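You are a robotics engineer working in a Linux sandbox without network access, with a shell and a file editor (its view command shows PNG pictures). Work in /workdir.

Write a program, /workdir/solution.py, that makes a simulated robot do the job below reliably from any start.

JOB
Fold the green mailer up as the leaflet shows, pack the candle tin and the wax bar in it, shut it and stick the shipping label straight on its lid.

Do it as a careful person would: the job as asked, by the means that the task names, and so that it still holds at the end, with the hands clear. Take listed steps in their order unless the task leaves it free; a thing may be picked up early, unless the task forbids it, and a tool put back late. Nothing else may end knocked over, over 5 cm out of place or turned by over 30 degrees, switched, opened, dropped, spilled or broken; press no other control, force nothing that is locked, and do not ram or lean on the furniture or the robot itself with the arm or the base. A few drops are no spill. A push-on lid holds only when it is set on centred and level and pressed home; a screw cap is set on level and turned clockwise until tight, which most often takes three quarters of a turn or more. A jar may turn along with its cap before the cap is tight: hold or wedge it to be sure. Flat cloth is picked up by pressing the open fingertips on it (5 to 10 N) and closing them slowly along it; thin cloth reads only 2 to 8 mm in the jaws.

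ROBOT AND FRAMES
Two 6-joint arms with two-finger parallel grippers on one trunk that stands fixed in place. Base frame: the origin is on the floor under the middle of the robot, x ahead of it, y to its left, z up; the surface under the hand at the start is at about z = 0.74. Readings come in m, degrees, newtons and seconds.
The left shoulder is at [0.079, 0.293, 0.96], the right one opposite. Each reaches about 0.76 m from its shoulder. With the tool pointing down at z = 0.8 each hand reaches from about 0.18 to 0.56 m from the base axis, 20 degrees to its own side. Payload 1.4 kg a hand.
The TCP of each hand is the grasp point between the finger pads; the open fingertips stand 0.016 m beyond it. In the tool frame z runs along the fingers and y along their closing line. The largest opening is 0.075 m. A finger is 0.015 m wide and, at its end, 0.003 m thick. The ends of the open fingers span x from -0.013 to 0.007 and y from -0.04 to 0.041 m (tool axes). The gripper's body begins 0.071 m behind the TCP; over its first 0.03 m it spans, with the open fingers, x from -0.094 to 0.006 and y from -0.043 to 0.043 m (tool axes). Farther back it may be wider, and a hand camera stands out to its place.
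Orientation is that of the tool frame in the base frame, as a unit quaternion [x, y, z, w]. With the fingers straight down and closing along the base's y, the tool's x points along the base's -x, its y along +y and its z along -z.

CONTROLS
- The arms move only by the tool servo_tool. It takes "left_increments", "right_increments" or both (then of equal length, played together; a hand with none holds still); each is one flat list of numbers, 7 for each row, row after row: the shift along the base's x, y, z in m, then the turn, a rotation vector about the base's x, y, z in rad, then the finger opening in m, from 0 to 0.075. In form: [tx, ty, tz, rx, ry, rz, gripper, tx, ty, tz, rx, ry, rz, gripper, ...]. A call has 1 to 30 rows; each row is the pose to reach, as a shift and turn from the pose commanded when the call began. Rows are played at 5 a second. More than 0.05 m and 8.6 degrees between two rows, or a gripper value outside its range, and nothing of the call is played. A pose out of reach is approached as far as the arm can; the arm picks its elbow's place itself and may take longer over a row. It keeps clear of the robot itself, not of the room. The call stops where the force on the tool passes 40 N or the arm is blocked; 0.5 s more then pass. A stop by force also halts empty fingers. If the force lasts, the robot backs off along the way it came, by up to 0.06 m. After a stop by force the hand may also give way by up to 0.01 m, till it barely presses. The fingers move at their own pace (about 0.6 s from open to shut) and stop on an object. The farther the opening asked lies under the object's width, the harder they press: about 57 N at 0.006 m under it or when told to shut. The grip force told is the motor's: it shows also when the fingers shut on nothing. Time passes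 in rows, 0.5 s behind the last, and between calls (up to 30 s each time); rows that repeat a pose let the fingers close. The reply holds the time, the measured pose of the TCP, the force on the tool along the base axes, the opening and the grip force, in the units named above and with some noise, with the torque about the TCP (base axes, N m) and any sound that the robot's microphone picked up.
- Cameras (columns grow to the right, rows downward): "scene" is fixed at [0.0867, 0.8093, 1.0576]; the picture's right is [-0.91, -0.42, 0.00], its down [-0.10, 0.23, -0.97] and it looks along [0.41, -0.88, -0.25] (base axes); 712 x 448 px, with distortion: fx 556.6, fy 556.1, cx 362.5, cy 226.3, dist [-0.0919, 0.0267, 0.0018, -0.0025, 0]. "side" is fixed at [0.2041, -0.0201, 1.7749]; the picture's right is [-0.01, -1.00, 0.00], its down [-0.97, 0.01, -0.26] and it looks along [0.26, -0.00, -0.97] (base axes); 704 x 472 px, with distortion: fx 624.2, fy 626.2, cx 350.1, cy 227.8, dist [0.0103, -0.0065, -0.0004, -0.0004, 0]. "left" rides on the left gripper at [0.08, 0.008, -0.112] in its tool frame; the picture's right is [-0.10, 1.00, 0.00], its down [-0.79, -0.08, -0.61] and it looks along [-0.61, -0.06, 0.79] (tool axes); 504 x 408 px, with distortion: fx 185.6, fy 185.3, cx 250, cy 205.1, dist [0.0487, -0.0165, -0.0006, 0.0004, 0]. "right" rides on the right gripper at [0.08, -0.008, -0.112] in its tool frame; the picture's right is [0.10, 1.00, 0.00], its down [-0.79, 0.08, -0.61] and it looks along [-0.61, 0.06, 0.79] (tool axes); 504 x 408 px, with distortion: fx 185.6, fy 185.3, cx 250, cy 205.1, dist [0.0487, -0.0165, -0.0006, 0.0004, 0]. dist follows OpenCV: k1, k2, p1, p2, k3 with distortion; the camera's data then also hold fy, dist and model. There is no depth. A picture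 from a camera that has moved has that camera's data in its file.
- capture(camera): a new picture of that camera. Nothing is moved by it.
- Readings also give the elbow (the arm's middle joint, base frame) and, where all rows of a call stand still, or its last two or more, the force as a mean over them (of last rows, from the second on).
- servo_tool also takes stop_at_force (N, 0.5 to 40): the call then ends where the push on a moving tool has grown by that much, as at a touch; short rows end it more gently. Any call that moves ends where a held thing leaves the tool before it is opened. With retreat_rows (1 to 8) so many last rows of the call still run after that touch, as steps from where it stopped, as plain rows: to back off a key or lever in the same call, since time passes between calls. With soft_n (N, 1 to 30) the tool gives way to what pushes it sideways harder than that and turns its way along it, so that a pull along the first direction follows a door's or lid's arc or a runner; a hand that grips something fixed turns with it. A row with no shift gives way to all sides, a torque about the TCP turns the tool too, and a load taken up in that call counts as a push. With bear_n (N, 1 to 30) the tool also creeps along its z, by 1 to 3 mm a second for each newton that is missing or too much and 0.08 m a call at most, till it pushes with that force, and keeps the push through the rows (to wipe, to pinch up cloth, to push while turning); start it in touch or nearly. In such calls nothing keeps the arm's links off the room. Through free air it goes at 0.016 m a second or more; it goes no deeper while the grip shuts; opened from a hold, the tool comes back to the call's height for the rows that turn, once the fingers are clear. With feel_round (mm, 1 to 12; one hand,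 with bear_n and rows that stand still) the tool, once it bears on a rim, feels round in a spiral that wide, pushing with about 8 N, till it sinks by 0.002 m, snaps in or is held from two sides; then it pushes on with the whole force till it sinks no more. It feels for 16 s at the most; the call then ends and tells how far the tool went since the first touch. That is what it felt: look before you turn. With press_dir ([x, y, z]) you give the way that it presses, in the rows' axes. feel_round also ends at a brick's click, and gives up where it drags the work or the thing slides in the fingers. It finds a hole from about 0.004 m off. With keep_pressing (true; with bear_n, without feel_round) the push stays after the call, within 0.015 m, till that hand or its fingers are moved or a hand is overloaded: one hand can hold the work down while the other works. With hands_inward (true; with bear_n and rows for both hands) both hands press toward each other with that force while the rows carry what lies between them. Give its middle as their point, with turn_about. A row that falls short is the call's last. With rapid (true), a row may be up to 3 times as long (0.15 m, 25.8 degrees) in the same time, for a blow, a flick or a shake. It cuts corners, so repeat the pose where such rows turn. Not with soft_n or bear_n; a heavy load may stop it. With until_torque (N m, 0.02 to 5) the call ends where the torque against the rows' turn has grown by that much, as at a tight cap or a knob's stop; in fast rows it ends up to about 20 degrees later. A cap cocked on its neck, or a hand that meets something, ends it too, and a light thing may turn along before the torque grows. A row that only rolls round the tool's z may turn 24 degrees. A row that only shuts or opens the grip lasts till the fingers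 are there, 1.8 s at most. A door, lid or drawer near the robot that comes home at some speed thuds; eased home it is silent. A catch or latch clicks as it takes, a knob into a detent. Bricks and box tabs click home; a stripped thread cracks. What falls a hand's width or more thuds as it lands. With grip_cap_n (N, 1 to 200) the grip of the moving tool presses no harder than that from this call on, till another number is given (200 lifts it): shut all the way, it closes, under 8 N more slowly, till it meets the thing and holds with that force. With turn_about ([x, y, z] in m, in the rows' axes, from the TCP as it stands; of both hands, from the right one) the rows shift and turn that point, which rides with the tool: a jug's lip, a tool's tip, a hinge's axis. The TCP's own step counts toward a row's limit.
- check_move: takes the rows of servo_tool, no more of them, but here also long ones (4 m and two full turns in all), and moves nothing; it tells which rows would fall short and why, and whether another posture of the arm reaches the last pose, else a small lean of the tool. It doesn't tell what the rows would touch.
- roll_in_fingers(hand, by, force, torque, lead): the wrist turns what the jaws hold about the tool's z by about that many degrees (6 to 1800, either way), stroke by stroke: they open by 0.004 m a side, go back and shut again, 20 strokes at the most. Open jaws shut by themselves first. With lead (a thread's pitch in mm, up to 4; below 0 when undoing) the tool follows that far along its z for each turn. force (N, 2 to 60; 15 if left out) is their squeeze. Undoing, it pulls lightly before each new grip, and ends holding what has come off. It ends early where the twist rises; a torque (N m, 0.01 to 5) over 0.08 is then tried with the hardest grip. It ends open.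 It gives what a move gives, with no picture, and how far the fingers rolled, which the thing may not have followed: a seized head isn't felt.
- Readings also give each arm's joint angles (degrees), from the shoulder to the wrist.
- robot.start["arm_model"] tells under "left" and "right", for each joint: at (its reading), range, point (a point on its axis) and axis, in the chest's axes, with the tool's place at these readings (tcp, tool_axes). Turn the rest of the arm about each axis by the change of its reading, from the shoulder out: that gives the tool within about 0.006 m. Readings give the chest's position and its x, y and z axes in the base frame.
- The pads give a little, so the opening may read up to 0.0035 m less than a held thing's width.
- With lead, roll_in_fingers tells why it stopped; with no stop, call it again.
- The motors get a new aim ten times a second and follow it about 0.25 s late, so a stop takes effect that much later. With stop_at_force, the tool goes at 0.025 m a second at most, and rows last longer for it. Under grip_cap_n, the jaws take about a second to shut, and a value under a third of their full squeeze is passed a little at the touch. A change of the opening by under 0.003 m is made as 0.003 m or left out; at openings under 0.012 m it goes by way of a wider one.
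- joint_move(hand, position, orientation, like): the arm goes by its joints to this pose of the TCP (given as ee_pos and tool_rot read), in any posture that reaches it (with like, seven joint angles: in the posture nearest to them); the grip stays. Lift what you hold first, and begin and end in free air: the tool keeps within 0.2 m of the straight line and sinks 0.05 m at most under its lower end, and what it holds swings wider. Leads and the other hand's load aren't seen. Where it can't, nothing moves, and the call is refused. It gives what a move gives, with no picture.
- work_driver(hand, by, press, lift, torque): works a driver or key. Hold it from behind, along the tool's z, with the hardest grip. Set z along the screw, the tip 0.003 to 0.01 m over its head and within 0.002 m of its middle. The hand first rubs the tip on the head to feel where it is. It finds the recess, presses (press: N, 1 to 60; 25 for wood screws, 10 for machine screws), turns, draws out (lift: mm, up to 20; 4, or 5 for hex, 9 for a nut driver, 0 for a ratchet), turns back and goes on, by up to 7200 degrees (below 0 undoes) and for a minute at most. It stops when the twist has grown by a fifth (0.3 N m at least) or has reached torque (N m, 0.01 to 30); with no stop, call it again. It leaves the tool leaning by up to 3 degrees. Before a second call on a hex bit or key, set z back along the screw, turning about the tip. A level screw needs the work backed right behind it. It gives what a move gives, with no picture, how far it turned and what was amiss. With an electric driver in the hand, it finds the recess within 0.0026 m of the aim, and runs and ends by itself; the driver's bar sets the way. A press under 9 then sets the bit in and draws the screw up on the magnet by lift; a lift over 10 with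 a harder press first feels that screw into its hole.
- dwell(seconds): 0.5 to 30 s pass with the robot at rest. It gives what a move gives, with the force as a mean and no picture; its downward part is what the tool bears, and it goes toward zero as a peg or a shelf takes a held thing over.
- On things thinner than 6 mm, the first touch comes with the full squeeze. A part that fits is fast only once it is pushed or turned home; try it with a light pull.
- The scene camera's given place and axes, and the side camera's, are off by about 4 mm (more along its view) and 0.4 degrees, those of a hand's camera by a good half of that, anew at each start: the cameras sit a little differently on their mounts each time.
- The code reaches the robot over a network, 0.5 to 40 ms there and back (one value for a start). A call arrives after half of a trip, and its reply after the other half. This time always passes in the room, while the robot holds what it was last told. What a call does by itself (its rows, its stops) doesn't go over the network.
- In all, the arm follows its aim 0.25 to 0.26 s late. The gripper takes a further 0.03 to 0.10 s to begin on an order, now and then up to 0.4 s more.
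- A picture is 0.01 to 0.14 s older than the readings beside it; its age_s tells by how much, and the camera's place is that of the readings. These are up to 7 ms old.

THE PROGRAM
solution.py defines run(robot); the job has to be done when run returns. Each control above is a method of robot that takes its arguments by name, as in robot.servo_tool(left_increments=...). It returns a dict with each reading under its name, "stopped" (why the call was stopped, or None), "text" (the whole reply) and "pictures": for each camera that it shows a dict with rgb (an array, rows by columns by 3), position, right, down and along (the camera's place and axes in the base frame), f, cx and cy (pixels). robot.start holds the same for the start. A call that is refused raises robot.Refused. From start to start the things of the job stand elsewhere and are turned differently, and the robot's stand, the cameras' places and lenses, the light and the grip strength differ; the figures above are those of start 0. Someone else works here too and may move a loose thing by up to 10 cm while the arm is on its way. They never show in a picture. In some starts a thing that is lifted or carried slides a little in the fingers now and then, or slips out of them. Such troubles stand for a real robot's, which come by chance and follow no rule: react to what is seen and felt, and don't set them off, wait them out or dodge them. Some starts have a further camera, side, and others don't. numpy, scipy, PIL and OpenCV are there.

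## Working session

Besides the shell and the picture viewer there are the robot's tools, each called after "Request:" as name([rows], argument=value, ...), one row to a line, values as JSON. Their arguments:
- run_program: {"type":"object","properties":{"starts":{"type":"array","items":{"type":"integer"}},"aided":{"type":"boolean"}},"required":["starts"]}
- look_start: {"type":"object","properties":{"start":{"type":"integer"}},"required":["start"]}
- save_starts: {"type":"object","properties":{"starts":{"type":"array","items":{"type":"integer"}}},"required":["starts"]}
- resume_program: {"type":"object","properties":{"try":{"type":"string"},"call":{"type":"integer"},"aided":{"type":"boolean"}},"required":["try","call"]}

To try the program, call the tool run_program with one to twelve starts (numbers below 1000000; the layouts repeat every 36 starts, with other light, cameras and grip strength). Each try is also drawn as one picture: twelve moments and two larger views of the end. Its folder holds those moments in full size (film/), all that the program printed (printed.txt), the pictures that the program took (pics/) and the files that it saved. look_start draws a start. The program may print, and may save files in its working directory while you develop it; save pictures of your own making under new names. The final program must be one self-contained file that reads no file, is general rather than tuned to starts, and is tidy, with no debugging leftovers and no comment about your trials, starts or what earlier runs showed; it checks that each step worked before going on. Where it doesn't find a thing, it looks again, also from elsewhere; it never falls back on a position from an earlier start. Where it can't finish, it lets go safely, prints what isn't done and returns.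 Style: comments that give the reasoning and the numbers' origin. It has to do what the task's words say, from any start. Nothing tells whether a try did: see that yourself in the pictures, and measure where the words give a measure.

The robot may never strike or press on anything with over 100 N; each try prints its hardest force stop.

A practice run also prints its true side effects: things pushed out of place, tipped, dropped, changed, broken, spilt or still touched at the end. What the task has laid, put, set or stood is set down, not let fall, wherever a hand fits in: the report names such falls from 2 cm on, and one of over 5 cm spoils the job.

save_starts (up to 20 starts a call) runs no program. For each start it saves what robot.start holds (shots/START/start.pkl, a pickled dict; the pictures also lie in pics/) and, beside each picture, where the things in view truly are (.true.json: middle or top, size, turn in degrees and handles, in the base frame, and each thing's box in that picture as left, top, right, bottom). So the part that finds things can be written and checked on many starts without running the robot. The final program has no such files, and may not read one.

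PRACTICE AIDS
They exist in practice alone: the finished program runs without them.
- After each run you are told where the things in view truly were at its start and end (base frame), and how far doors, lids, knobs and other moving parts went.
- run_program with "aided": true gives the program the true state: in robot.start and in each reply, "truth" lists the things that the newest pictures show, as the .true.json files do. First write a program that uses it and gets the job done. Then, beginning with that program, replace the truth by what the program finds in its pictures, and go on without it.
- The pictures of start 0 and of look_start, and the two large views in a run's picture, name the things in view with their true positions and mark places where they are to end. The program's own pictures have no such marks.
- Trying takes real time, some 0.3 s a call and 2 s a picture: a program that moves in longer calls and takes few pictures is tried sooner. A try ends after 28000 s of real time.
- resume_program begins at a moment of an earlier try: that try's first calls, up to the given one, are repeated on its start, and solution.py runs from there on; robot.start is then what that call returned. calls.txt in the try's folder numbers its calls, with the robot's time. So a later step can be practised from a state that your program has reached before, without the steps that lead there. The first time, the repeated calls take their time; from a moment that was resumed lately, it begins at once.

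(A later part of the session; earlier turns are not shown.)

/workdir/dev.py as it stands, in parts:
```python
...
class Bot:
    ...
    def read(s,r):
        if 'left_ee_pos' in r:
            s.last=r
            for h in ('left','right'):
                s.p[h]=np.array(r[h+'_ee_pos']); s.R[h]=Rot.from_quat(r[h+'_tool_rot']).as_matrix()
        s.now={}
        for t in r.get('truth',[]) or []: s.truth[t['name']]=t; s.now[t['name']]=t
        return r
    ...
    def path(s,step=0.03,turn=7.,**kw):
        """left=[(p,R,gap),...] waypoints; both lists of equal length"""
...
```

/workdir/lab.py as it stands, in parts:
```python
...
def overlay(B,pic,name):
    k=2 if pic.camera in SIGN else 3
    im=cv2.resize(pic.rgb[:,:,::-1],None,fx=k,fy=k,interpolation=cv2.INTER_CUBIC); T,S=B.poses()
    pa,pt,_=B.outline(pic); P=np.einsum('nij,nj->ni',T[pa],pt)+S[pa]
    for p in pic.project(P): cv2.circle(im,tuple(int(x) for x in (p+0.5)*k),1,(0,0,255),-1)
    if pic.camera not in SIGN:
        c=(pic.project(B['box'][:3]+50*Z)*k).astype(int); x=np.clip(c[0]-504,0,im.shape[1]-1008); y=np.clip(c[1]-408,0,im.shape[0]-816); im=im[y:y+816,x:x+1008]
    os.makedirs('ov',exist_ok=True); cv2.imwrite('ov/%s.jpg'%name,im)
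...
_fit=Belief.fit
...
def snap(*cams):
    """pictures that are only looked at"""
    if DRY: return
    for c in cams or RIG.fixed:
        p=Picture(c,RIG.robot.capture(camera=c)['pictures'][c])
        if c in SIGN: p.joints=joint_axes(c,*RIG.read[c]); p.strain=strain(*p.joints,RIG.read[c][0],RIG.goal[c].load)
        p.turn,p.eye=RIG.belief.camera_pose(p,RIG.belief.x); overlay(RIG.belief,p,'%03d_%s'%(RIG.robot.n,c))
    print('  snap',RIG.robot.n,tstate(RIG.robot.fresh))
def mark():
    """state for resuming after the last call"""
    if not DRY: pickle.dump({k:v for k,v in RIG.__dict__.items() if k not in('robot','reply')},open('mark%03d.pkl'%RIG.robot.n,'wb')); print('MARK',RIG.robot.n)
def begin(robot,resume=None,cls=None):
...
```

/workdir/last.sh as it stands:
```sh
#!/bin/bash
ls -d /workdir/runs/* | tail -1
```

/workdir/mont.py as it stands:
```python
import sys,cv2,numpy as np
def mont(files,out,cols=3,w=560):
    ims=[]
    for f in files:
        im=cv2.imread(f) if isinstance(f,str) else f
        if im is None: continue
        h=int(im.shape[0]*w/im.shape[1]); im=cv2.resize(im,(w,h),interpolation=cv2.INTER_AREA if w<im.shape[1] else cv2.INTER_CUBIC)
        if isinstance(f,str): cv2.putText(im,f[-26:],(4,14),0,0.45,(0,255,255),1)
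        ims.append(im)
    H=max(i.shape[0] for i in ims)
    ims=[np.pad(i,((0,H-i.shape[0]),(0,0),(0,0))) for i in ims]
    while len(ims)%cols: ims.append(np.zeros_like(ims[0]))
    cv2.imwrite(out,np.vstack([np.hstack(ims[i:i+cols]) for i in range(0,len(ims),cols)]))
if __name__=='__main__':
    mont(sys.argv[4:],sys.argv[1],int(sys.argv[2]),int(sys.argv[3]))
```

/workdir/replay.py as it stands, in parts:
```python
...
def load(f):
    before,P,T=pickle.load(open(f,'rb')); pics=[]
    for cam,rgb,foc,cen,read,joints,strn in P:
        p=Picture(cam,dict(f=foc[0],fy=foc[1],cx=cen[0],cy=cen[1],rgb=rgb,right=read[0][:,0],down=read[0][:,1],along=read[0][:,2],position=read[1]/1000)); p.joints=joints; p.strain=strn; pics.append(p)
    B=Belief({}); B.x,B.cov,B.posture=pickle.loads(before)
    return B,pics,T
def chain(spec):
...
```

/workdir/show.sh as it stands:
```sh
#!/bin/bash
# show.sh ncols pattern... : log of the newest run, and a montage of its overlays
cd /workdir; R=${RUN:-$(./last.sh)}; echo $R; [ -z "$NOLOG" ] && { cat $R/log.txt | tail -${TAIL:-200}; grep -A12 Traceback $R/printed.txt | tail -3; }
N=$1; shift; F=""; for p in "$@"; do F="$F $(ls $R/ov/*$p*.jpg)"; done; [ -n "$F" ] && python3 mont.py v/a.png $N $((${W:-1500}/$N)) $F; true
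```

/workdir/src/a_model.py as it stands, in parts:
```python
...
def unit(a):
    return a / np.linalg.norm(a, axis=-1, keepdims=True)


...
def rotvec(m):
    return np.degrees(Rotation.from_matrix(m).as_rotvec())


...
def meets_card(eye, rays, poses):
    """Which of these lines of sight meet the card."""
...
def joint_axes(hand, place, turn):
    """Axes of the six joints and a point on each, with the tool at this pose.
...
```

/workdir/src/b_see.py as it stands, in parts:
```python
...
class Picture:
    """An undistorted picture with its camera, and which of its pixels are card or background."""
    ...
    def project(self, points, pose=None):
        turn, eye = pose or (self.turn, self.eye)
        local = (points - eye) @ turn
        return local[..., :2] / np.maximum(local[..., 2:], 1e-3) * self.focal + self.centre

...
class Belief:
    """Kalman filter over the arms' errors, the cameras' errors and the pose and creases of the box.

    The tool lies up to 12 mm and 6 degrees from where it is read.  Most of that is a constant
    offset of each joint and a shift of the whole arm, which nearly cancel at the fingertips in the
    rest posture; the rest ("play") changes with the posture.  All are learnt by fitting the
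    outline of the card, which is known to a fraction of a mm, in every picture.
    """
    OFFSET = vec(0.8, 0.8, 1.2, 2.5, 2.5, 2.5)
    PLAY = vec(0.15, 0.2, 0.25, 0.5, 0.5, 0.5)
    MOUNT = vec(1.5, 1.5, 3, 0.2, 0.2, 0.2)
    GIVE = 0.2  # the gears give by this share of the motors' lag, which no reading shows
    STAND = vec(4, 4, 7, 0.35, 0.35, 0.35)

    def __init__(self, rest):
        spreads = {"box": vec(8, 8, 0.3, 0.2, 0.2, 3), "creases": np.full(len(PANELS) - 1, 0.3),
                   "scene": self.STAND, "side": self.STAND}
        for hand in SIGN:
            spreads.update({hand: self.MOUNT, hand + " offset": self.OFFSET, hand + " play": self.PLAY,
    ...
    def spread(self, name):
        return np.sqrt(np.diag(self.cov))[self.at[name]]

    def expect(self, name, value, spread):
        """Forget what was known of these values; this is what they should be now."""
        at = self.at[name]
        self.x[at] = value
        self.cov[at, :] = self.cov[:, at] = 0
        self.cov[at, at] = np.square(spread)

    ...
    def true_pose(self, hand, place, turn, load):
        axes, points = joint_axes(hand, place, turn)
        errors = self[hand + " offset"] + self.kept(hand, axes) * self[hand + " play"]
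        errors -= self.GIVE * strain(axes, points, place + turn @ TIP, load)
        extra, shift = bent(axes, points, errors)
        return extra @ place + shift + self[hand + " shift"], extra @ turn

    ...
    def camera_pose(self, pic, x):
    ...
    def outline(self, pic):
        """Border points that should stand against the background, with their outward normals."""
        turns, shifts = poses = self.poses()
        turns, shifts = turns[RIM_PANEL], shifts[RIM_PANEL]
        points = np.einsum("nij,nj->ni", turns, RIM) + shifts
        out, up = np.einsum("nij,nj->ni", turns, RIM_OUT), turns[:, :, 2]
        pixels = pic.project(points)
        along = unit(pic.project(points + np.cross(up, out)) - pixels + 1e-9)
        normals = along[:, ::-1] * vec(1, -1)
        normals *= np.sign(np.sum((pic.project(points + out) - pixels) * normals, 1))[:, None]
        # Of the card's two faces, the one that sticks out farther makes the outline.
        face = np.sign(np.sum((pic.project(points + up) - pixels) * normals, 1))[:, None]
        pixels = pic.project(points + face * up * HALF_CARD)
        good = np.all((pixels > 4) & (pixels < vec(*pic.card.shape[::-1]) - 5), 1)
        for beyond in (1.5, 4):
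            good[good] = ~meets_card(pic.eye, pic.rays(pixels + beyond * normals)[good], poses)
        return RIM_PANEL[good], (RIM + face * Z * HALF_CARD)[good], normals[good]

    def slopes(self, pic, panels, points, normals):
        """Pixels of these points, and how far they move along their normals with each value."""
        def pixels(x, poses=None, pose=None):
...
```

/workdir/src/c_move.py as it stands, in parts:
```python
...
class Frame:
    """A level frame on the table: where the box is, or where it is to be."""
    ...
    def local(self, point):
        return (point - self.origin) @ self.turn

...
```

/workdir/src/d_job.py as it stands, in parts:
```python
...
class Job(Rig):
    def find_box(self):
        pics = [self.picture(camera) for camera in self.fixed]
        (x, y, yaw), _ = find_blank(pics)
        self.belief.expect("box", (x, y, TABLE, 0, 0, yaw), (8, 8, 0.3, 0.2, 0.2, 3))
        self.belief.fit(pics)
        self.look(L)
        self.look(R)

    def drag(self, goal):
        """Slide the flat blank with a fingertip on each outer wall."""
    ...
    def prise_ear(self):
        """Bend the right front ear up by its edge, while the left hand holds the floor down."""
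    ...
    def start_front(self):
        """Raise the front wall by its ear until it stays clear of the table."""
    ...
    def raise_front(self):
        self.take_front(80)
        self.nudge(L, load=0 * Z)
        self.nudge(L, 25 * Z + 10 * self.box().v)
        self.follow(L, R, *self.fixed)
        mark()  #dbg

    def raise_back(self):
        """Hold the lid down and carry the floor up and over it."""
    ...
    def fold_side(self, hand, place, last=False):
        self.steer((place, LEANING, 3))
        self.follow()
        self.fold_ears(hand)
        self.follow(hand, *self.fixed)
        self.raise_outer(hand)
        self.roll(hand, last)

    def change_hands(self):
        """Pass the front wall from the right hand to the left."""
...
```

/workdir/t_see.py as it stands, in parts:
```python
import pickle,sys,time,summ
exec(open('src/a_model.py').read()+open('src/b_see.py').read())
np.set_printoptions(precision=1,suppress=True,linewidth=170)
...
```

```bash
cd /workdir && ./show.sh 3 | tail -n +18 | head -n 50 | cut -c1-150
```

```text
  snap 65 
w55 66 r(-61 -104 33) lag(3 1 -1) F(-12 4 -4) g2/58N l(0 22 5) lag(6 -4 5) F(2 5 29) g3/0N | Rout=-4 F=40 Lout=2 (370 8 2 1 1)
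  snap 67 
off 70 r(-65 -127 47) lag(-6 -1 -0) F(0 0 -3) g20/0N l(0 22 5) lag(6 -4 5) F(2 3 24) g3/0N | Rfe=22 F=17 Rout=0 (370 8 -0 0 1)
  see 73 take_front:143 411  err(3 -0 1 0 0 -0) 
MARK 73
s80 76 r(-43 -25 48) lag(-4 2 -3) F(-5 -3 4) g14/2N | F=90
grip 78 r(-54 -39 40) lag(0 -1 1) F(3 2 0) g2/58N | F=80
  see 84 follow:68 739  err(2 2 1 0 0 -0) 
MARK 84
  see 88 follow:68 571  err(1 1 1 0 0 0) (354 7 0 0 0)
b90 100 r(67 -40 135) lag(-13 2 -1) F(-5 -0 2) g2/58N l(153 45 7) lag(5 -3 8) F(3 4 23) g3/0N | F=-4 lid=4 B=97 (409 6 50 101 0)
  snap 101 
b114 102 r(108 -40 122) lag(-15 1 3) F(-6 -3 0) g2/58N l(153 45 7) lag(5 -3 8) F(3 4 24) g3/0N | F=-25 lid=7 B=119 Lout=-0 Rout=-8 (427 6 46 126 0)
  snap 103 
off 106 r(-7 -40 115) lag(2 1 3) F(1 0 5) g2/58N l(156 173 66) lag(-2 0 4) F(1 0 -3) g4/0N | F=38 Rout=0 B=54 (372 7 38 54 0)
over 108 r(-16 -35 40) lag(-11 -4 -3) F(3 -2 21) g3/58N | F=112 Rout=-7 B=50 Rtop=5 lid=2 (375 8 2 2 -2)
back 109 r(-69 -35 39) lag(7 -4 -0) F(-3 -1 10) g2/58N | F=70 Rfe=20 Rout=0 Rtop=1 (344 13 -0 0 1)
  see 112 follow:68 820  err(-0 1 1 0 0 0) 
MARK 112
  see 117 follow:68 530 B=51/47 err(3 1 0 0 2 0) B=47 (387 16 -0 0 -1)
 t 121 l(-59 117 24) F(-3 -1 2) Lfe=25 (390 14 0 0 -2)
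 t 122 l(-50 118 27) F(-3 0 0) Lfe=35 F=68
 t 123 l(-41 116 30) F(-3 0 1) Lfe=50
 t 124 l(-32 109 32) F(-3 2 1) Lfe=64
 t 125 l(-26 101 34) F(-2 2 1) Lfe=73
 t 126 l(-30 88 37) F(-3 0 2) Lfe=35
 t 127 l(-35 79 37) F(0 0 2) 
 t 128 l(-46 73 33) F(-1 1 2) 
  see 133 follow:68 705  err(2 3 1 -0 1 -0) 
 t 137 l(63 117 11) F(6 2 -2) Lbe=8 Lfe=31 B=49
 t 138 l(49 117 16) F(4 2 -3) Lbe=20 B=59
 t 139 l(39 114 22) F(3 2 -3) Lbe=35 B=62
 t 140 l(33 107 26) F(4 1 -3) Lbe=48
 t 141 l(31 99 29) F(5 3 -4) Lbe=66 B=57
 t 142 l(30 88 31) F(2 2 -1) Lbe=89 B=54
 t 143 l(34 80 31) F(-2 3 3) Lbe=110 B=48
 t 144 l(40 72 29) F(-4 2 3) Lbe=133 B=42
MARK 145
  see 148 follow:68 573 B=50/40 Lfe=65/31? Lbe=71/66 err(3 3 1 0 4 0) Lbe=66
 t 151 r(-74 -48 108) F(-2 -2 2) l(-1 191 19) F(3 4 -3) Lin=6 F=44 Ltop=6 Lout=8 Rout=-2 Rtop=-1 (370 4 46 27 0)
 t 152 r(-78 -57 71) F(-2 -3 3) l(-1 172 19) F(5 5 -2) Lin=14 F=60 Ltop=15 Lout=10 (369 -6 18 14 -1)
 t 153 r(-71 -51 50) F(-1 -2 2) l(-6 155 24) F(2 3 -0) Lin=16 Ltop=28 F=69 Lout=13 (382 -2 8 4 -2)
 t 154 r(-68 -47 42) F(-4 -7 8) l(-3 147 31) F(5 7 -2) Lin=12 Ltop=40 Lout=15 Rout=2 (386 3 2 1 -3)
 t 155 r(-68 -47 41) F(-5 -6 6) l(-3 126 45) F(5 2 -1) Ltop=95 Lout=9 Rtop=1
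 t 156 r(-67 -48 40) F(-4 -7 7) l(-3 110 50) F(1 11 3) Ltop=103 Lout=14 (389 1 2 1 -4)
landed 158 r(-66 -49 39) lag(0 2 1) F(-4 -0 10) g2/59N | Lfe=33 Rout=3
MARK 158
 t 160 l(-4 97 104) F(0 2 -2) F=83 Lfe=27 Lin=2 Rout=1 Lout=2 Ltop=58
 t 161 l(-5 76 105) F(-3 1 -0) 
```

```bash
cd /workdir && cat > solution.py <<'E'
import sys; sys.path.insert(0,'/workdir')
from lab import *
import lab
def run(robot):
    r=begin(robot,(65,112))
    old=lab.trace; n=[0]
    def tr(ways,*names,**kw):
        for i in range(len(ways[L])):
            old({L:[ways[L][i]]},*names,**kw)
            if i in(2,3,4,5): snap(L,'scene')
        raise SystemExit
    lab.trace=tr
    try: r.fold_side(L,Frame(390,15))
    except SystemExit: pass
E
```

```text
(no output)
```

Request:
resume_program(try="065_start26", call=112, aided=true)

```text
start 26: the program ran to its end; ended at 113 s after 24 calls; force stops 0; side effects: sp mailer front is still touched; picture: runs/066_start26/film.png
truly, at the start (base frame, m): green mailer middle [0.326, 0.017, 0.741], turned -88.0 degrees; candle tin middle [0.334, 0.46, 0.75], turned 85.0 degrees; green mailer inside top [0.33, 0.017, 0.743], turned -88.0 degrees; wax bar middle [0.411, 0.292, 0.749], turned -117.0 degrees; shipping label middle [0.444, -0.267, 0.815], turned -67.0 degrees; green mailer left inner wall middle [0.319, 0.211, 0.741], turned to -0.0 degrees (shut 90.0, open 0.0); green mailer right front ear middle [0.254, -0.096, 0.741], turned to -0.0 degrees (shut 90.0, open 0.0); green mailer left wall top middle [0.32, 0.177, 0.741], turned to -0.0 degrees (shut 90.0, open 0.0); green mailer right outer wall middle [0.331, -0.108, 0.741], turned to -0.0 degrees (shut 90.0, open 0.0); green mailer front wall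 middle [0.249, 0.014, 0.741], turned to 0.0 degrees (shut 90.0, open 0.0); green mailer right wall top middle [0.332, -0.143, 0.741], turned to -0.0 degrees (shut 90.0, open 0.0); green mailer left outer wall middle [0.322, 0.142, 0.741], turned to -0.0 degrees (shut 90.0, open 0.0); green mailer right inner wall middle [0.334, -0.177, 0.741], turned to -0.0 degrees (shut 90.0, open 0.0); green mailer right back ear middle [0.407, -0.09, 0.741], turned to 0.0 degrees (shut 90.0, open 0.0); green mailer left front ear middle [0.246, 0.124, 0.741], turned to -0.0 degrees (shut 90.0, open 0.0); green mailer left back ear middle [0.399, 0.13, 0.741], turned to 0.0 degrees (shut 90.0, open 0.0)
truly, at the end (base frame, m): green mailer middle [0.39, 0.015, 0.741], turned -91.0 degrees; candle tin middle [0.334, 0.46, 0.75], turned 85.0 degrees; green mailer inside top [0.394, 0.014, 0.743], turned -91.0 degrees; wax bar middle [0.411, 0.292, 0.749], turned -117.0 degrees; shipping label middle [0.444, -0.267, 0.815], turned -67.0 degrees; green mailer left front ear middle [0.346, 0.122, 0.774], turned to 37.0 degrees (shut 90.0, open 0.0); green mailer front wall middle [0.332, 0.016, 0.771], turned to 68.4 degrees (shut 90.0, open 0.0); green mailer right front ear middle [0.336, -0.093, 0.772], turned to 20.1 degrees (shut 90.0, open 0.0); green mailer left outer wall middle [0.392, 0.14, 0.742], turned to 0.0 degrees (shut 90.0, open 0.0); green mailer left wall top middle [0.393, 0.174, 0.742], turned to 0.1 degrees (shut 90.0, open 0.0); green mailer left back ear middle [0.459, 0.123, 0.764], turned to 1.3 degrees (shut 90.0, open 0.0); green mailer right outer wall middle [0.387, -0.11, 0.742], turned to 0.1 degrees (shut 90.0, open 0.0); green mailer left inner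 wall middle [0.394, 0.208, 0.742], turned to -0.0 degrees (shut 90.0, open 0.0); green mailer back wall middle [0.458, 0.013, 0.765], turned to 47.3 degrees (shut 90.0, open 0.0); green mailer right wall top middle [0.386, -0.145, 0.742], turned to 0.8 degrees (shut 90.0, open 0.0); green mailer right back ear middle [0.454, -0.097, 0.763], turned to 0.0 degrees (shut 90.0, open 0.0)
truly, parts that move: green mailer left inner wall turns from 90 (shut) to 0 (open) degrees: -0 at the start, -0 to -0 on the way, -0 at the end; green mailer right front ear turns from 90 (shut) to 0 (open) degrees: -0 at the start, -0 to 45.5 on the way, 20.1 at the end; green mailer left wall top turns from 90 (shut) to 0 (open) degrees: -0 at the start, -0 to 0.2 on the way, 0.1 at the end; green mailer right outer wall turns from 90 (shut) to 0 (open) degrees: -0 at the start, -8.4 to 0.4 on the way, 0.1 at the end; green mailer front wall turns from 90 (shut) to 0 (open) degrees: 0 at the start, -25.2 to 112.2 on the way, 68.4 at the end; green mailer right wall top turns from 90 (shut) to 0 (open) degrees: -0 at the start, -1.3 to 5.3 on the way, 0.8 at the end; green mailer left outer wall turns from 90 (shut) to 0 (open) degrees: -0 at the start, -0.2 to 2 on the way, 0 at the end; green mailer right inner wall turns from 90 (shut) to 0 (open) degrees: -0 at the start, -0.4 to -0 on the way, -0.1 at the end
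```

```bash
cd /workdir && ./show.sh 3; python3 - <<'E'
import cv2,glob,numpy as np
R=sorted(glob.glob('runs/*_start26'))[-1]
a=[cv2.imread(f)[300:660,324:684] for f in sorted(glob.glob(R+'/ov/1[23]*_left.jpg'))]
b=[cv2.imread(f)[330:690,420:780] for f in sorted(glob.glob(R+'/ov/1[23]*_scene.jpg'))]
cv2.imwrite('v/a.png',np.vstack([np.hstack(a),np.hstack(b)]))
E
```

```text
/workdir/runs/066_start26
  see 117 follow:68 544 B=51/47 err(2 1 0 0 2 0) F=69 Rfe=20 B=47 (388 16 -0 0 -1)
 t 121 l(-59 117 23) F(-5 -0 2) Lfe=25
 t 122 l(-49 118 27) F(-4 -0 -0) Lfe=38 (391 15 0 0 -2)
 t 123 l(-40 116 30) F(-3 0 2) Lfe=54
  snap 125 
 t 126 l(-33 110 32) F(-3 2 1) Lfe=65
  snap 128 
 t 129 l(-26 101 34) F(-2 1 1) Lfe=75
  snap 131 
 t 132 l(-30 89 36) F(-3 1 2) Lfe=37
  snap 134 
 t 135 l(-35 79 36) F(0 1 3) 
 t 136 l(-46 72 33) F(-2 1 2) 
```

View /workdir/v/a.png

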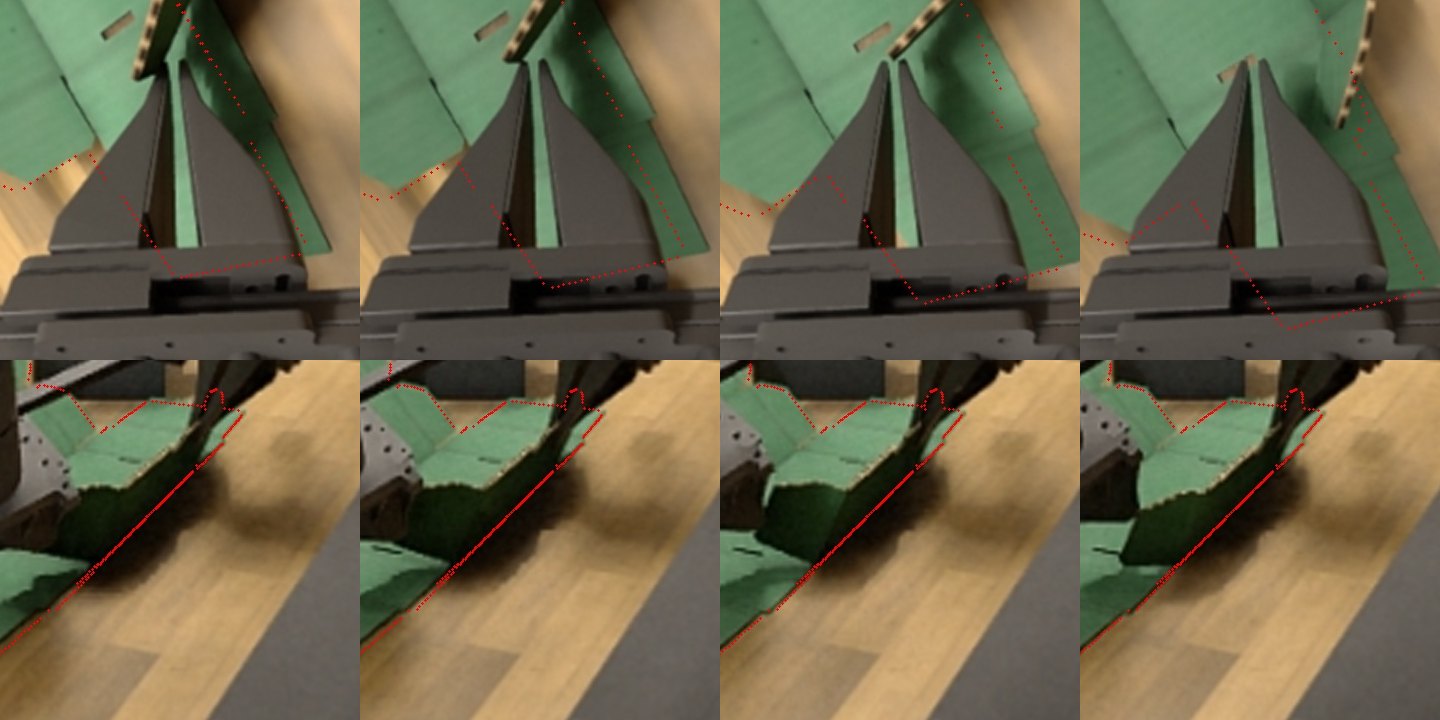

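```bash
cd /workdir && ls runs/066*/pics | head -20; python3 - <<'E'
import json,glob,pickle
from replay import *
B,pics,T=load('runs/066_start26/ov/117.pkl')
for p in pics: p.turn,p.eye=B.camera_pose(p,B.x)
lab._fit(B,pics)
for n in B.at:
    if np.ndim(B.at[n]) and n!='creases': print(n,B[n].round(1),B.spread(n).round(1))
print(json.load(open(sorted(glob.glob('runs/066*/pics/*left.json'))[-1])))
print(open('runs/066_start26/calls.txt').read()[-600:])
E
```

```text
130_side.json
130_side.png
133_left.json
133_left.png
134_scene.json
134_scene.png
135_side.json
135_side.png
143_left.json
143_left.png
144_scene.json
144_scene.png
146_left.json
146_left.png
147_scene.json
147_scene.png
149_left.json
149_left.png
150_scene.json
150_scene.png
box [390.2  16.9 739.6   0.1   2.1  -0.7] [1.6 1.6 0.6 0.2 0.3 0.2]
scene [ 1.3  4.8 -7.6  0.6  0.2  0.2] [2.8 2.1 2.  0.1 0.2 0.1]
side [ 0.6 -0.5 -2.9 -0.2  0.  -0.1] [2.9 2.8 1.1 0.1 0.2 0.2]
left [ 6.1  3.1  6.5  0.2  0.3 -0.1] [1.  1.1 1.7 0.2 0.2 0.2]
left offset [-0.4  0.1  2.   3.   1.9 -0.2] [0.4 0.4 0.5 0.5 0.4 0.5]
left play [ 0.  -0.1  0.4  0.7 -0.2  0.8] [0.1 0.2 0.2 0.4 0.4 0.4]
left shift [18.1 -6.1  5. ] [2.3 2.6 3.1]
right [ 0.3  0.5 -0.8 -0.1  0.   0. ] [1.  1.2 1.5 0.2 0.2 0.2]
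right offset [ 0.3 -0.2  0.6  0.9  0.1  3.4] [0.4 0.5 0.6 0.5 0.4 0.6]
right play [ 0.   0.1  0.2 -0.   0.1 -0.3] [0.1 0.2 0.2 0.4 0.4 0.4]
right shift [10.3 -2.9 -3.6] [2.9 3.2 2.5]
{'position': [0.3132, 0.1156, 0.922], 'right': [-0.7743, 0.5048, -0.3814], 'down': [0.4522, 0.8632, 0.2245], 'along': [0.4426, 0.0013, -0.8967], 'f': 185.6, 'cx': 250.0, 'cy': 205.1, 'fy': 185.3, 'dist': [0.0487, -0.0165, -0.0006, 0.0004, 0], 'model': 'radial', 'age_s': 0.027}
ol
109 97.0 s servo_tool
110 97.0 s capture
111 97.0 s capture
112 97.1 s capture
113 98.1 s servo_tool
114 101.4 s servo_tool
115 101.4 s capture
116 101.5 s capture
117 101.6 s capture
118 102.9 s servo_tool
119 103.9 s servo_tool
120 104.6 s servo_tool
121 105.5 s servo_tool
122 106.5 s servo_tool
123 107.4 s servo_tool
124 107.4 s capture
125 107.5 s capture
126 108.5 s servo_tool
127 108.5 s capture
128 108.6 s capture
129 109.4 s servo_tool
130 109.5 s capture
131 109.5 s capture
132 111.0 s servo_tool
133 111.0 s capture
134 111.1 s capture
135 112.1 s servo_tool
136 113.0 s servo_tool
```

```bash
cd /workdir && cat > tips.py <<'E'
from lab import *
import sys
rows=[]
for s in map(int,sys.argv[1:]):
    S=pickle.load(open('shots/%d/start.pkl'%s,'rb')); row=[]
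    for h in SIGN:
        p=Picture(h,S['pictures'][h]); pl,Rt=1000*vec(*S[h+'_ee_pos']),Rotation.from_quat(S[h+'_tool_rot']).as_matrix(); g=1000*S[h+'_finger_gap']
        for sg in(-1,1):
            P=np.array([[x,sg*(g/2+t),z] for x,t,z in((6,0,16),(-6,0,16),(6,3,16),(-6,3,16),(6,0,0),(6,0,-20),(6,0,-40))])
            px=p.project(pl+P@Rt.T); c=px[0].round().astype(int); k=6
            im=cv2.resize(p.rgb[c[1]-20:c[1]+40,c[0]-30:c[0]+30,::-1],None,fx=k,fy=k,interpolation=cv2.INTER_CUBIC)
            for q in px: cv2.circle(im,tuple(((q-c+[30,20]+.5)*k).astype(int).tolist()),2,(0,0,255),-1)
            row.append(im)
    rows.append(np.hstack(row))
cv2.imwrite('v/a.png',np.vstack(rows))
E
python3 tips.py 26 3
```

```text
(no output)
```

View /workdir/v/a.png

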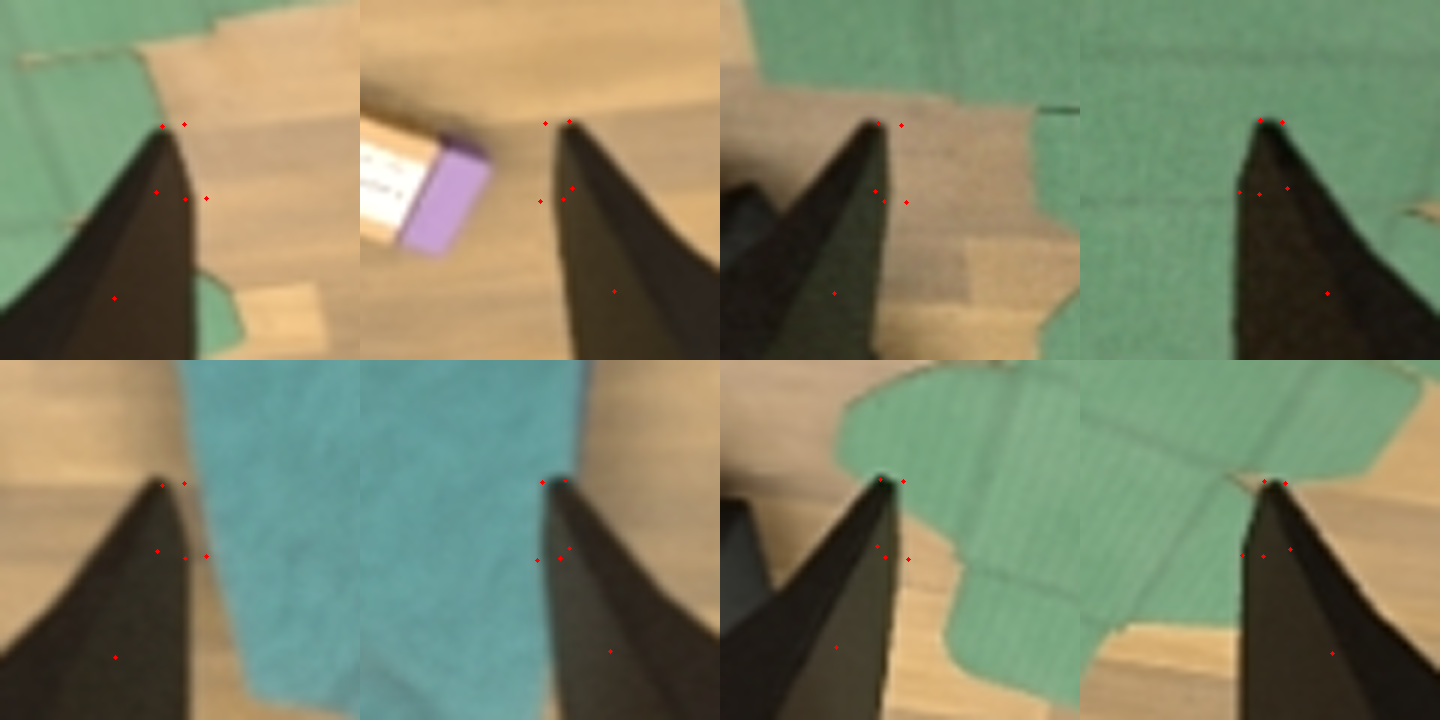

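```bash
cd /workdir && cat > /tmp/t.py <<'E'
import sys; sys.path.insert(0,'/workdir')
import json,glob,pickle
from replay import *
from PIL import Image
B0,pics,T=load('runs/066_start26/ov/117.pkl')
for p in pics: p.turn,p.eye=B0.camera_pose(p,B0.x)
lab._fit(B0,pics)
S=pickle.load(open('shots/26/start.pkl','rb')); h=L
p0=Picture(h,S['pictures'][h]); pl,Rt=1000*vec(*S[h+'_ee_pos']),Rotation.from_quat(S[h+'_tool_rot']).as_matrix()
Rm,tm=Rt.T@p0.read[0],(p0.read[1]-pl)@Rt; print(tm)
ims=[]
for n,ear in((143,54),(146,65),(149,75),(152,37)):
    f='runs/066_start26/pics/%d_left'%n; d=json.load(open(f+'.json')); d['rgb']=np.array(Image.open(f+'.png').convert('RGB'))
    p=Picture(h,d); Rr=p.read[0]@Rm.T; pr=p.read[1]-Rr@tm; p.joints=joint_axes(h,pr,Rr); p.strain=np.zeros(6)
    bp,bt=B0.true_pose(h,pr,Rr,np.zeros(3))
    B=Belief({}); B.x=B0.x.copy(); t0,e0=B.camera_pose(p,B.x)
    for k in(' offset',' play',' shift'): B.expect(h+k,0,1e-3)
    B.expect('box',(390.5,15,740,0,0,-1.5),[.1]*6); B.expect('front',68.4,.3); B.expect('left front ear',ear,.3); B.expect('back',47.3,.3)
    B.expect(h,np.r_[(e0-p.read[1])@p.read[0],rotvec(p.read[0].T@t0)],[8,8,8,3,3,3]); p.turn,p.eye=B.camera_pose(p,B.x)
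    k=lab._fit(B,[p]); Rh=p.turn@Rm.T; ph=p.eye-Rh@(tm+Rm@vec(0,-.5,5)); F=Frame(390.5,15,-1.5)
    print(n,k,'tip',F.local(ph+Rh@TIP),'believed',F.local(bp+bt@TIP),'rot',rotvec(Rh@bt.T),'cam',p.eye-e0,B.spread(h))
    os.chdir('/tmp'); overlay(B,p,'x'); ims.append(cv2.imread('ov/x.jpg')); os.chdir('/workdir')
cv2.imwrite('v/a.png',ims[2])
E
python3 /tmp/t.py
```

```text
[  78.4    8.5 -111.5]
143 109 tip [-29.8 120.7  24.5] believed [-39.6 116.1  31. ] rot [-0.6 -0.8  0.6] cam [11.1 -1.6 -5. ] [1.1 1.1 0.9 0.3 0.3 0.2]
146 106 tip [-22.1 117.1  27.8] believed [-32.5 110.4  33.6] rot [-0.5 -0.9  0.7] cam [11.6  0.2 -4.4] [1.  1.1 0.7 0.3 0.3 0.2]
149 110 tip [-14.6 108.6  30.8] believed [-25.9 100.8  35.2] rot [-0.2 -1.1  0.2] cam [12.5  0.9 -3.3] [1.2 1.2 0.6 0.4 0.4 0.2]
152 93 tip [-19.3  94.1  31.3] believed [-30.2  88.6  37.8] rot [ 0.1 -2.3  0.7] cam [ 9.4 -2.5 -6.3] [1.6 1.3 1.  0.3 0.5 0.2]
```

View /workdir/v/a.png

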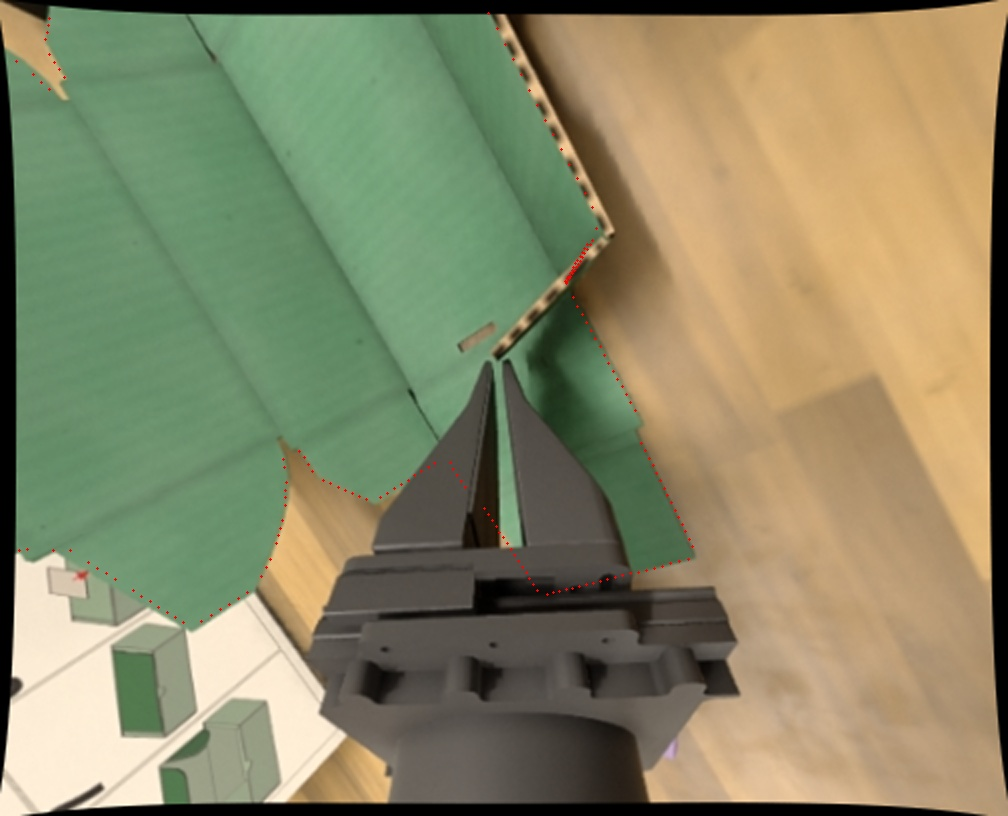

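```bash
cd /workdir && python3 - <<'E'
s=open('src/b_see.py').read()
s=s.replace('''        # Of the card's two faces, the one that sticks out farther makes the outline.
        face = np.sign(np.sum((pic.project(points + up) - pixels) * normals, 1))[:, None]
''','''        # The cut edges are brown like the table, so the green ends with the face that is seen.
        face = np.sign(np.sum((pic.eye - points) * up, 1))[:, None]
''')
s=s.replace('''        good = np.all((pixels > 4) & (pixels < vec(*pic.card.shape[::-1]) - 5), 1)
        for beyond in (1.5, 4):
            good[good] = ~meets_card(pic.eye, pic.rays(pixels + beyond * normals)[good], poses)
''','''        good = np.all((pixels > 4) & (pixels < vec(*pic.card.shape[::-1]) - 5), 1)
        good &= np.abs(np.sum(unit(pic.eye - points) * up, 1)) > 0.15
        cut = np.sum((pic.project(points - face * up * HALF_CARD) - pixels) * normals, 1).clip(0)
        for beyond in (1.5, 4):
            rays = pic.rays(pixels + (cut[:, None] + beyond) * normals)
            good[good] = ~meets_card(pic.eye, rays[good], poses)
''')
open('src/b_see.py','w').write(s)
s=open('replay.py').read()
s=s.replace("    B=Belief({}); B.x,B.cov,B.posture=pickle.loads(before)\n","""    B=Belief({}); x,cov,B.posture=pickle.loads(before)
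    keep=np.arange(len(B.x))
    if len(x)<len(B.x): keep=np.setdiff1d(keep,np.r_[B.at['left shift'],B.at['right shift']])
    B.x[keep]=x; B.cov[np.ix_(keep,keep)]=cov
""")
open('replay.py','w').write(s)
E
python3 armfit.py 26; python3 armfit2.py 26 off base base+grav+back | cut -c1-220; python3 /tmp/t.py
```

```text
86 44
left 42 off tip rms [3.3 4.7 1.7] chi 2.8 off [-0.5  2.2 -3.5  6.5  2.6 -0.6] mount [ 3.6  1.6 10.1] give 0.00 []
left 42 base tip rms [1.6 1.8 0.8] chi 1.3 off [-1.   0.7 -0.1  4.6  2.7 -1.2] mount [1.  0.4 4.9] give -0.00 [ 3.6 -0.1  0. ]
   at start [302.8 254.4 976.6] tcp err [0.3 5.2 1.9]
left 42 base+grav+back tip rms [1.5 1.8 0.8] chi 1.5 off [-0.9  0.3 -0.2  4.6  2.4 -1. ] mount [1.  0.2 5.4] give -0.00 [ 0.   0.2  0.   0.8 -0.  -0.1 -0.4  0.6 -0.   3.5 -0.2  0. ]
right 41 off tip rms [3.8 2.8 1.3] chi 1.7 off [-0.9  1.2 -0.8  1.8 -0.1  2.3] mount [-0.1 -0.3  0.1] give 0.00 []
right 41 base tip rms [3.4 1.3 0.9] chi 1.0 off [ 0.   0.1  0.2  1.7 -0.4  3.2] mount [0.3 0.1 0.5] give 0.00 [ 1.5 -0.5 -0.5]
   at start [269.4 -57.1 981.3] tcp err [ 2.6 -5.8 -2.9]
right 41 base+grav+back tip rms [3.2 1.4 1. ] chi 0.8 off [ 0.1  0.3  0.1  1.3 -0.1  3.2] mount [-0.2 -0.   0.5] give -0.00 [ 0.  -0.3  0.3  0.2  0.2 -0.3  0.4  0.4 -1.   1.6 -0.4 -0.4]
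[  78.4    8.5 -111.5]
143 93 tip [-29. 120.  27.] believed [-38.4 117.2  30.9] rot [-0.7  0.6  0.5] cam [13.1 -3.5 -0.2] [1.9 1.1 1.  0.3 0.5 0.2]
146 108 tip [-21.  116.3  29.6] believed [-31.3 111.4  33.4] rot [-0.7  0.6  0.7] cam [14.4 -1.7 -0.3] [1.  1.  0.6 0.3 0.3 0.2]
149 106 tip [-13.2 107.6  32.2] believed [-24.9 101.8  34.9] rot [-0.4  0.6  0.4] cam [16.2 -1.   0.5] [1.2 1.1 0.6 0.3 0.3 0.2]
152 106 tip [-17.9  93.7  34.7] believed [-29.3  89.5  37.4] rot [-0.1  0.6  0.5] cam [16.2 -3.5  0.4] [1.4 1.1 0.7 0.3 0.4 0.2]
```

```bash
cd /workdir && sed -i 's/MOUNT = vec(1.5, 1.5, 3, 0.2, 0.2, 0.2)/MOUNT = vec(1.2, 1.2, 3, 0.2, 0.2, 0.2)/' src/b_see.py && cat > solution.py <<'E'
import sys; sys.path.insert(0,'/workdir')
from lab import *
def run(robot):
    r=begin(robot)
    try:
        r.find_box(); r.drag(Frame(378,15)); mark(); r.prise_ear(); r.start_front(); r.raise_front(); r.raise_back()
        r.fold_side(L,Frame(390,15)); r.change_hands(); r.fold_side(R,Frame(380,135),True)
    except Trouble as e: print(e)
E
python3 - <<'E'
s=open('/workdir/src/d_job.py').read()
import re
s=re.sub(r"        snap\(.*\n","",s)
open('/workdir/src/d_job.py','w').write(s)
E
```

```text
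(no output)
```

Request:
run_program(starts=[26], aided=true)

```text
start 26: the program ran to its end; ended at 247 s after 265 calls; force stops 0; side effects: sp mailer is still touched; sp mailer front is still touched; sp mailer right side is still touched; sp mailer right inner is still touched; sp mailer left inner is still touched; picture: runs/067_start26/film.png
truly, at the start (base frame, m): green mailer middle [0.326, 0.017, 0.741], turned -88.0 degrees; candle tin middle [0.334, 0.46, 0.75], turned 85.0 degrees; green mailer inside top [0.33, 0.017, 0.743], turned -88.0 degrees; wax bar middle [0.411, 0.292, 0.749], turned -117.0 degrees; shipping label middle [0.444, -0.267, 0.815], turned -67.0 degrees; green mailer left inner wall middle [0.319, 0.211, 0.741], turned to -0.0 degrees (shut 90.0, open 0.0); green mailer right front ear middle [0.254, -0.096, 0.741], turned to -0.0 degrees (shut 90.0, open 0.0); green mailer left wall top middle [0.32, 0.177, 0.741], turned to -0.0 degrees (shut 90.0, open 0.0); green mailer right outer wall middle [0.331, -0.108, 0.741], turned to -0.0 degrees (shut 90.0, open 0.0); green mailer front wall middle [0.249, 0.014, 0.741], turned to 0.0 degrees (shut 90.0, open 0.0); green mailer right wall top middle [0.332, -0.143, 0.741], turned to -0.0 degrees (shut 90.0, open 0.0); green mailer left outer wall middle [0.322, 0.142, 0.741], turned to -0.0 degrees (shut 90.0, open 0.0); green mailer right inner wall middle [0.334, -0.177, 0.741], turned to -0.0 degrees (shut 90.0, open 0.0); green mailer right back ear middle [0.407, -0.09, 0.741], turned to 0.0 degrees (shut 90.0, open 0.0); green mailer left front ear middle [0.246, 0.124, 0.741], turned to -0.0 degrees (shut 90.0, open 0.0); green mailer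 left back ear middle [0.399, 0.13, 0.741], turned to 0.0 degrees (shut 90.0, open 0.0)
truly, at the end (base frame, m): green mailer middle [0.404, 0.139, 0.742], turned -89.0 degrees; candle tin middle [0.334, 0.46, 0.75], turned 85.0 degrees; green mailer inside top [0.408, 0.139, 0.743], turned -89.0 degrees; wax bar middle [0.411, 0.292, 0.749], turned -117.0 degrees; shipping label middle [0.445, -0.268, 0.815], turned -67.0 degrees; green mailer right front ear middle [0.378, 0.048, 0.773], turned to 89.6 degrees (shut 90.0, open 0.0); green mailer right outer wall middle [0.406, 0.045, 0.773], turned to 90.2 degrees (shut 90.0, open 0.0); green mailer right inner wall middle [0.406, 0.052, 0.776], turned to 108.9 degrees (shut 90.0, open 0.0); green mailer left front ear middle [0.374, 0.228, 0.774], turned to 89.3 degrees (shut 90.0, open 0.0); green mailer right wall top middle [0.406, 0.049, 0.806], turned to 71.3 degrees (shut 90.0, open 0.0); green mailer left wall top middle [0.402, 0.229, 0.806], turned to 79.9 degrees (shut 90.0, open 0.0); green mailer left inner wall middle [0.402, 0.225, 0.776], turned to 99.3 degrees (shut 90.0, open 0.0); green mailer left outer wall middle [0.402, 0.232, 0.774], turned to 89.6 degrees (shut 90.0, open 0.0); green mailer front wall middle [0.356, 0.138, 0.773], turned to 86.1 degrees (shut 90.0, open 0.0); green mailer right back ear middle [0.462, 0.05, 0.776], turned to 89.7 degrees (shut 90.0, open 0.0); green mailer left back ear middle [0.459, 0.23, 0.777], turned to 89.1 degrees (shut 90.0, open 0.0)
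truly, parts that move: green mailer left inner wall turns from 90 (shut) to 0 (open) degrees: -0 at the start, -0 to 111.1 on the way, 99.3 at the end; green mailer right front ear turns from 90 (shut) to 0 (open) degrees: -0 at the start, -0 to 149.3 on the way, 89.6 at the end; green mailer left wall top turns from 90 (shut) to 0 (open) degrees: -0 at the start, -0 to 94.1 on the way, 79.9 at the end; green mailer right outer wall turns from 90 (shut) to 0 (open) degrees: -0 at the start, -8.1 to 90.4 on the way, 90.2 at the end; green mailer front wall turns from 90 (shut) to 0 (open) degrees: 0 at the start, -25.5 to 112.2 on the way, 86.1 at the end; green mailer right wall top turns from 90 (shut) to 0 (open) degrees: -0 at the start, -1.3 to 96.5 on the way, 71.3 at the end; green mailer left outer wall turns from 90 (shut) to 0 (open) degrees: -0 at the start, -0.7 to 90.3 on the way, 89.6 at the end; green mailer right inner wall turns from 90 (shut) to 0 (open) degrees: -0 at the start, -0.5 to 108.9 on the way, 108.9 at the end
```

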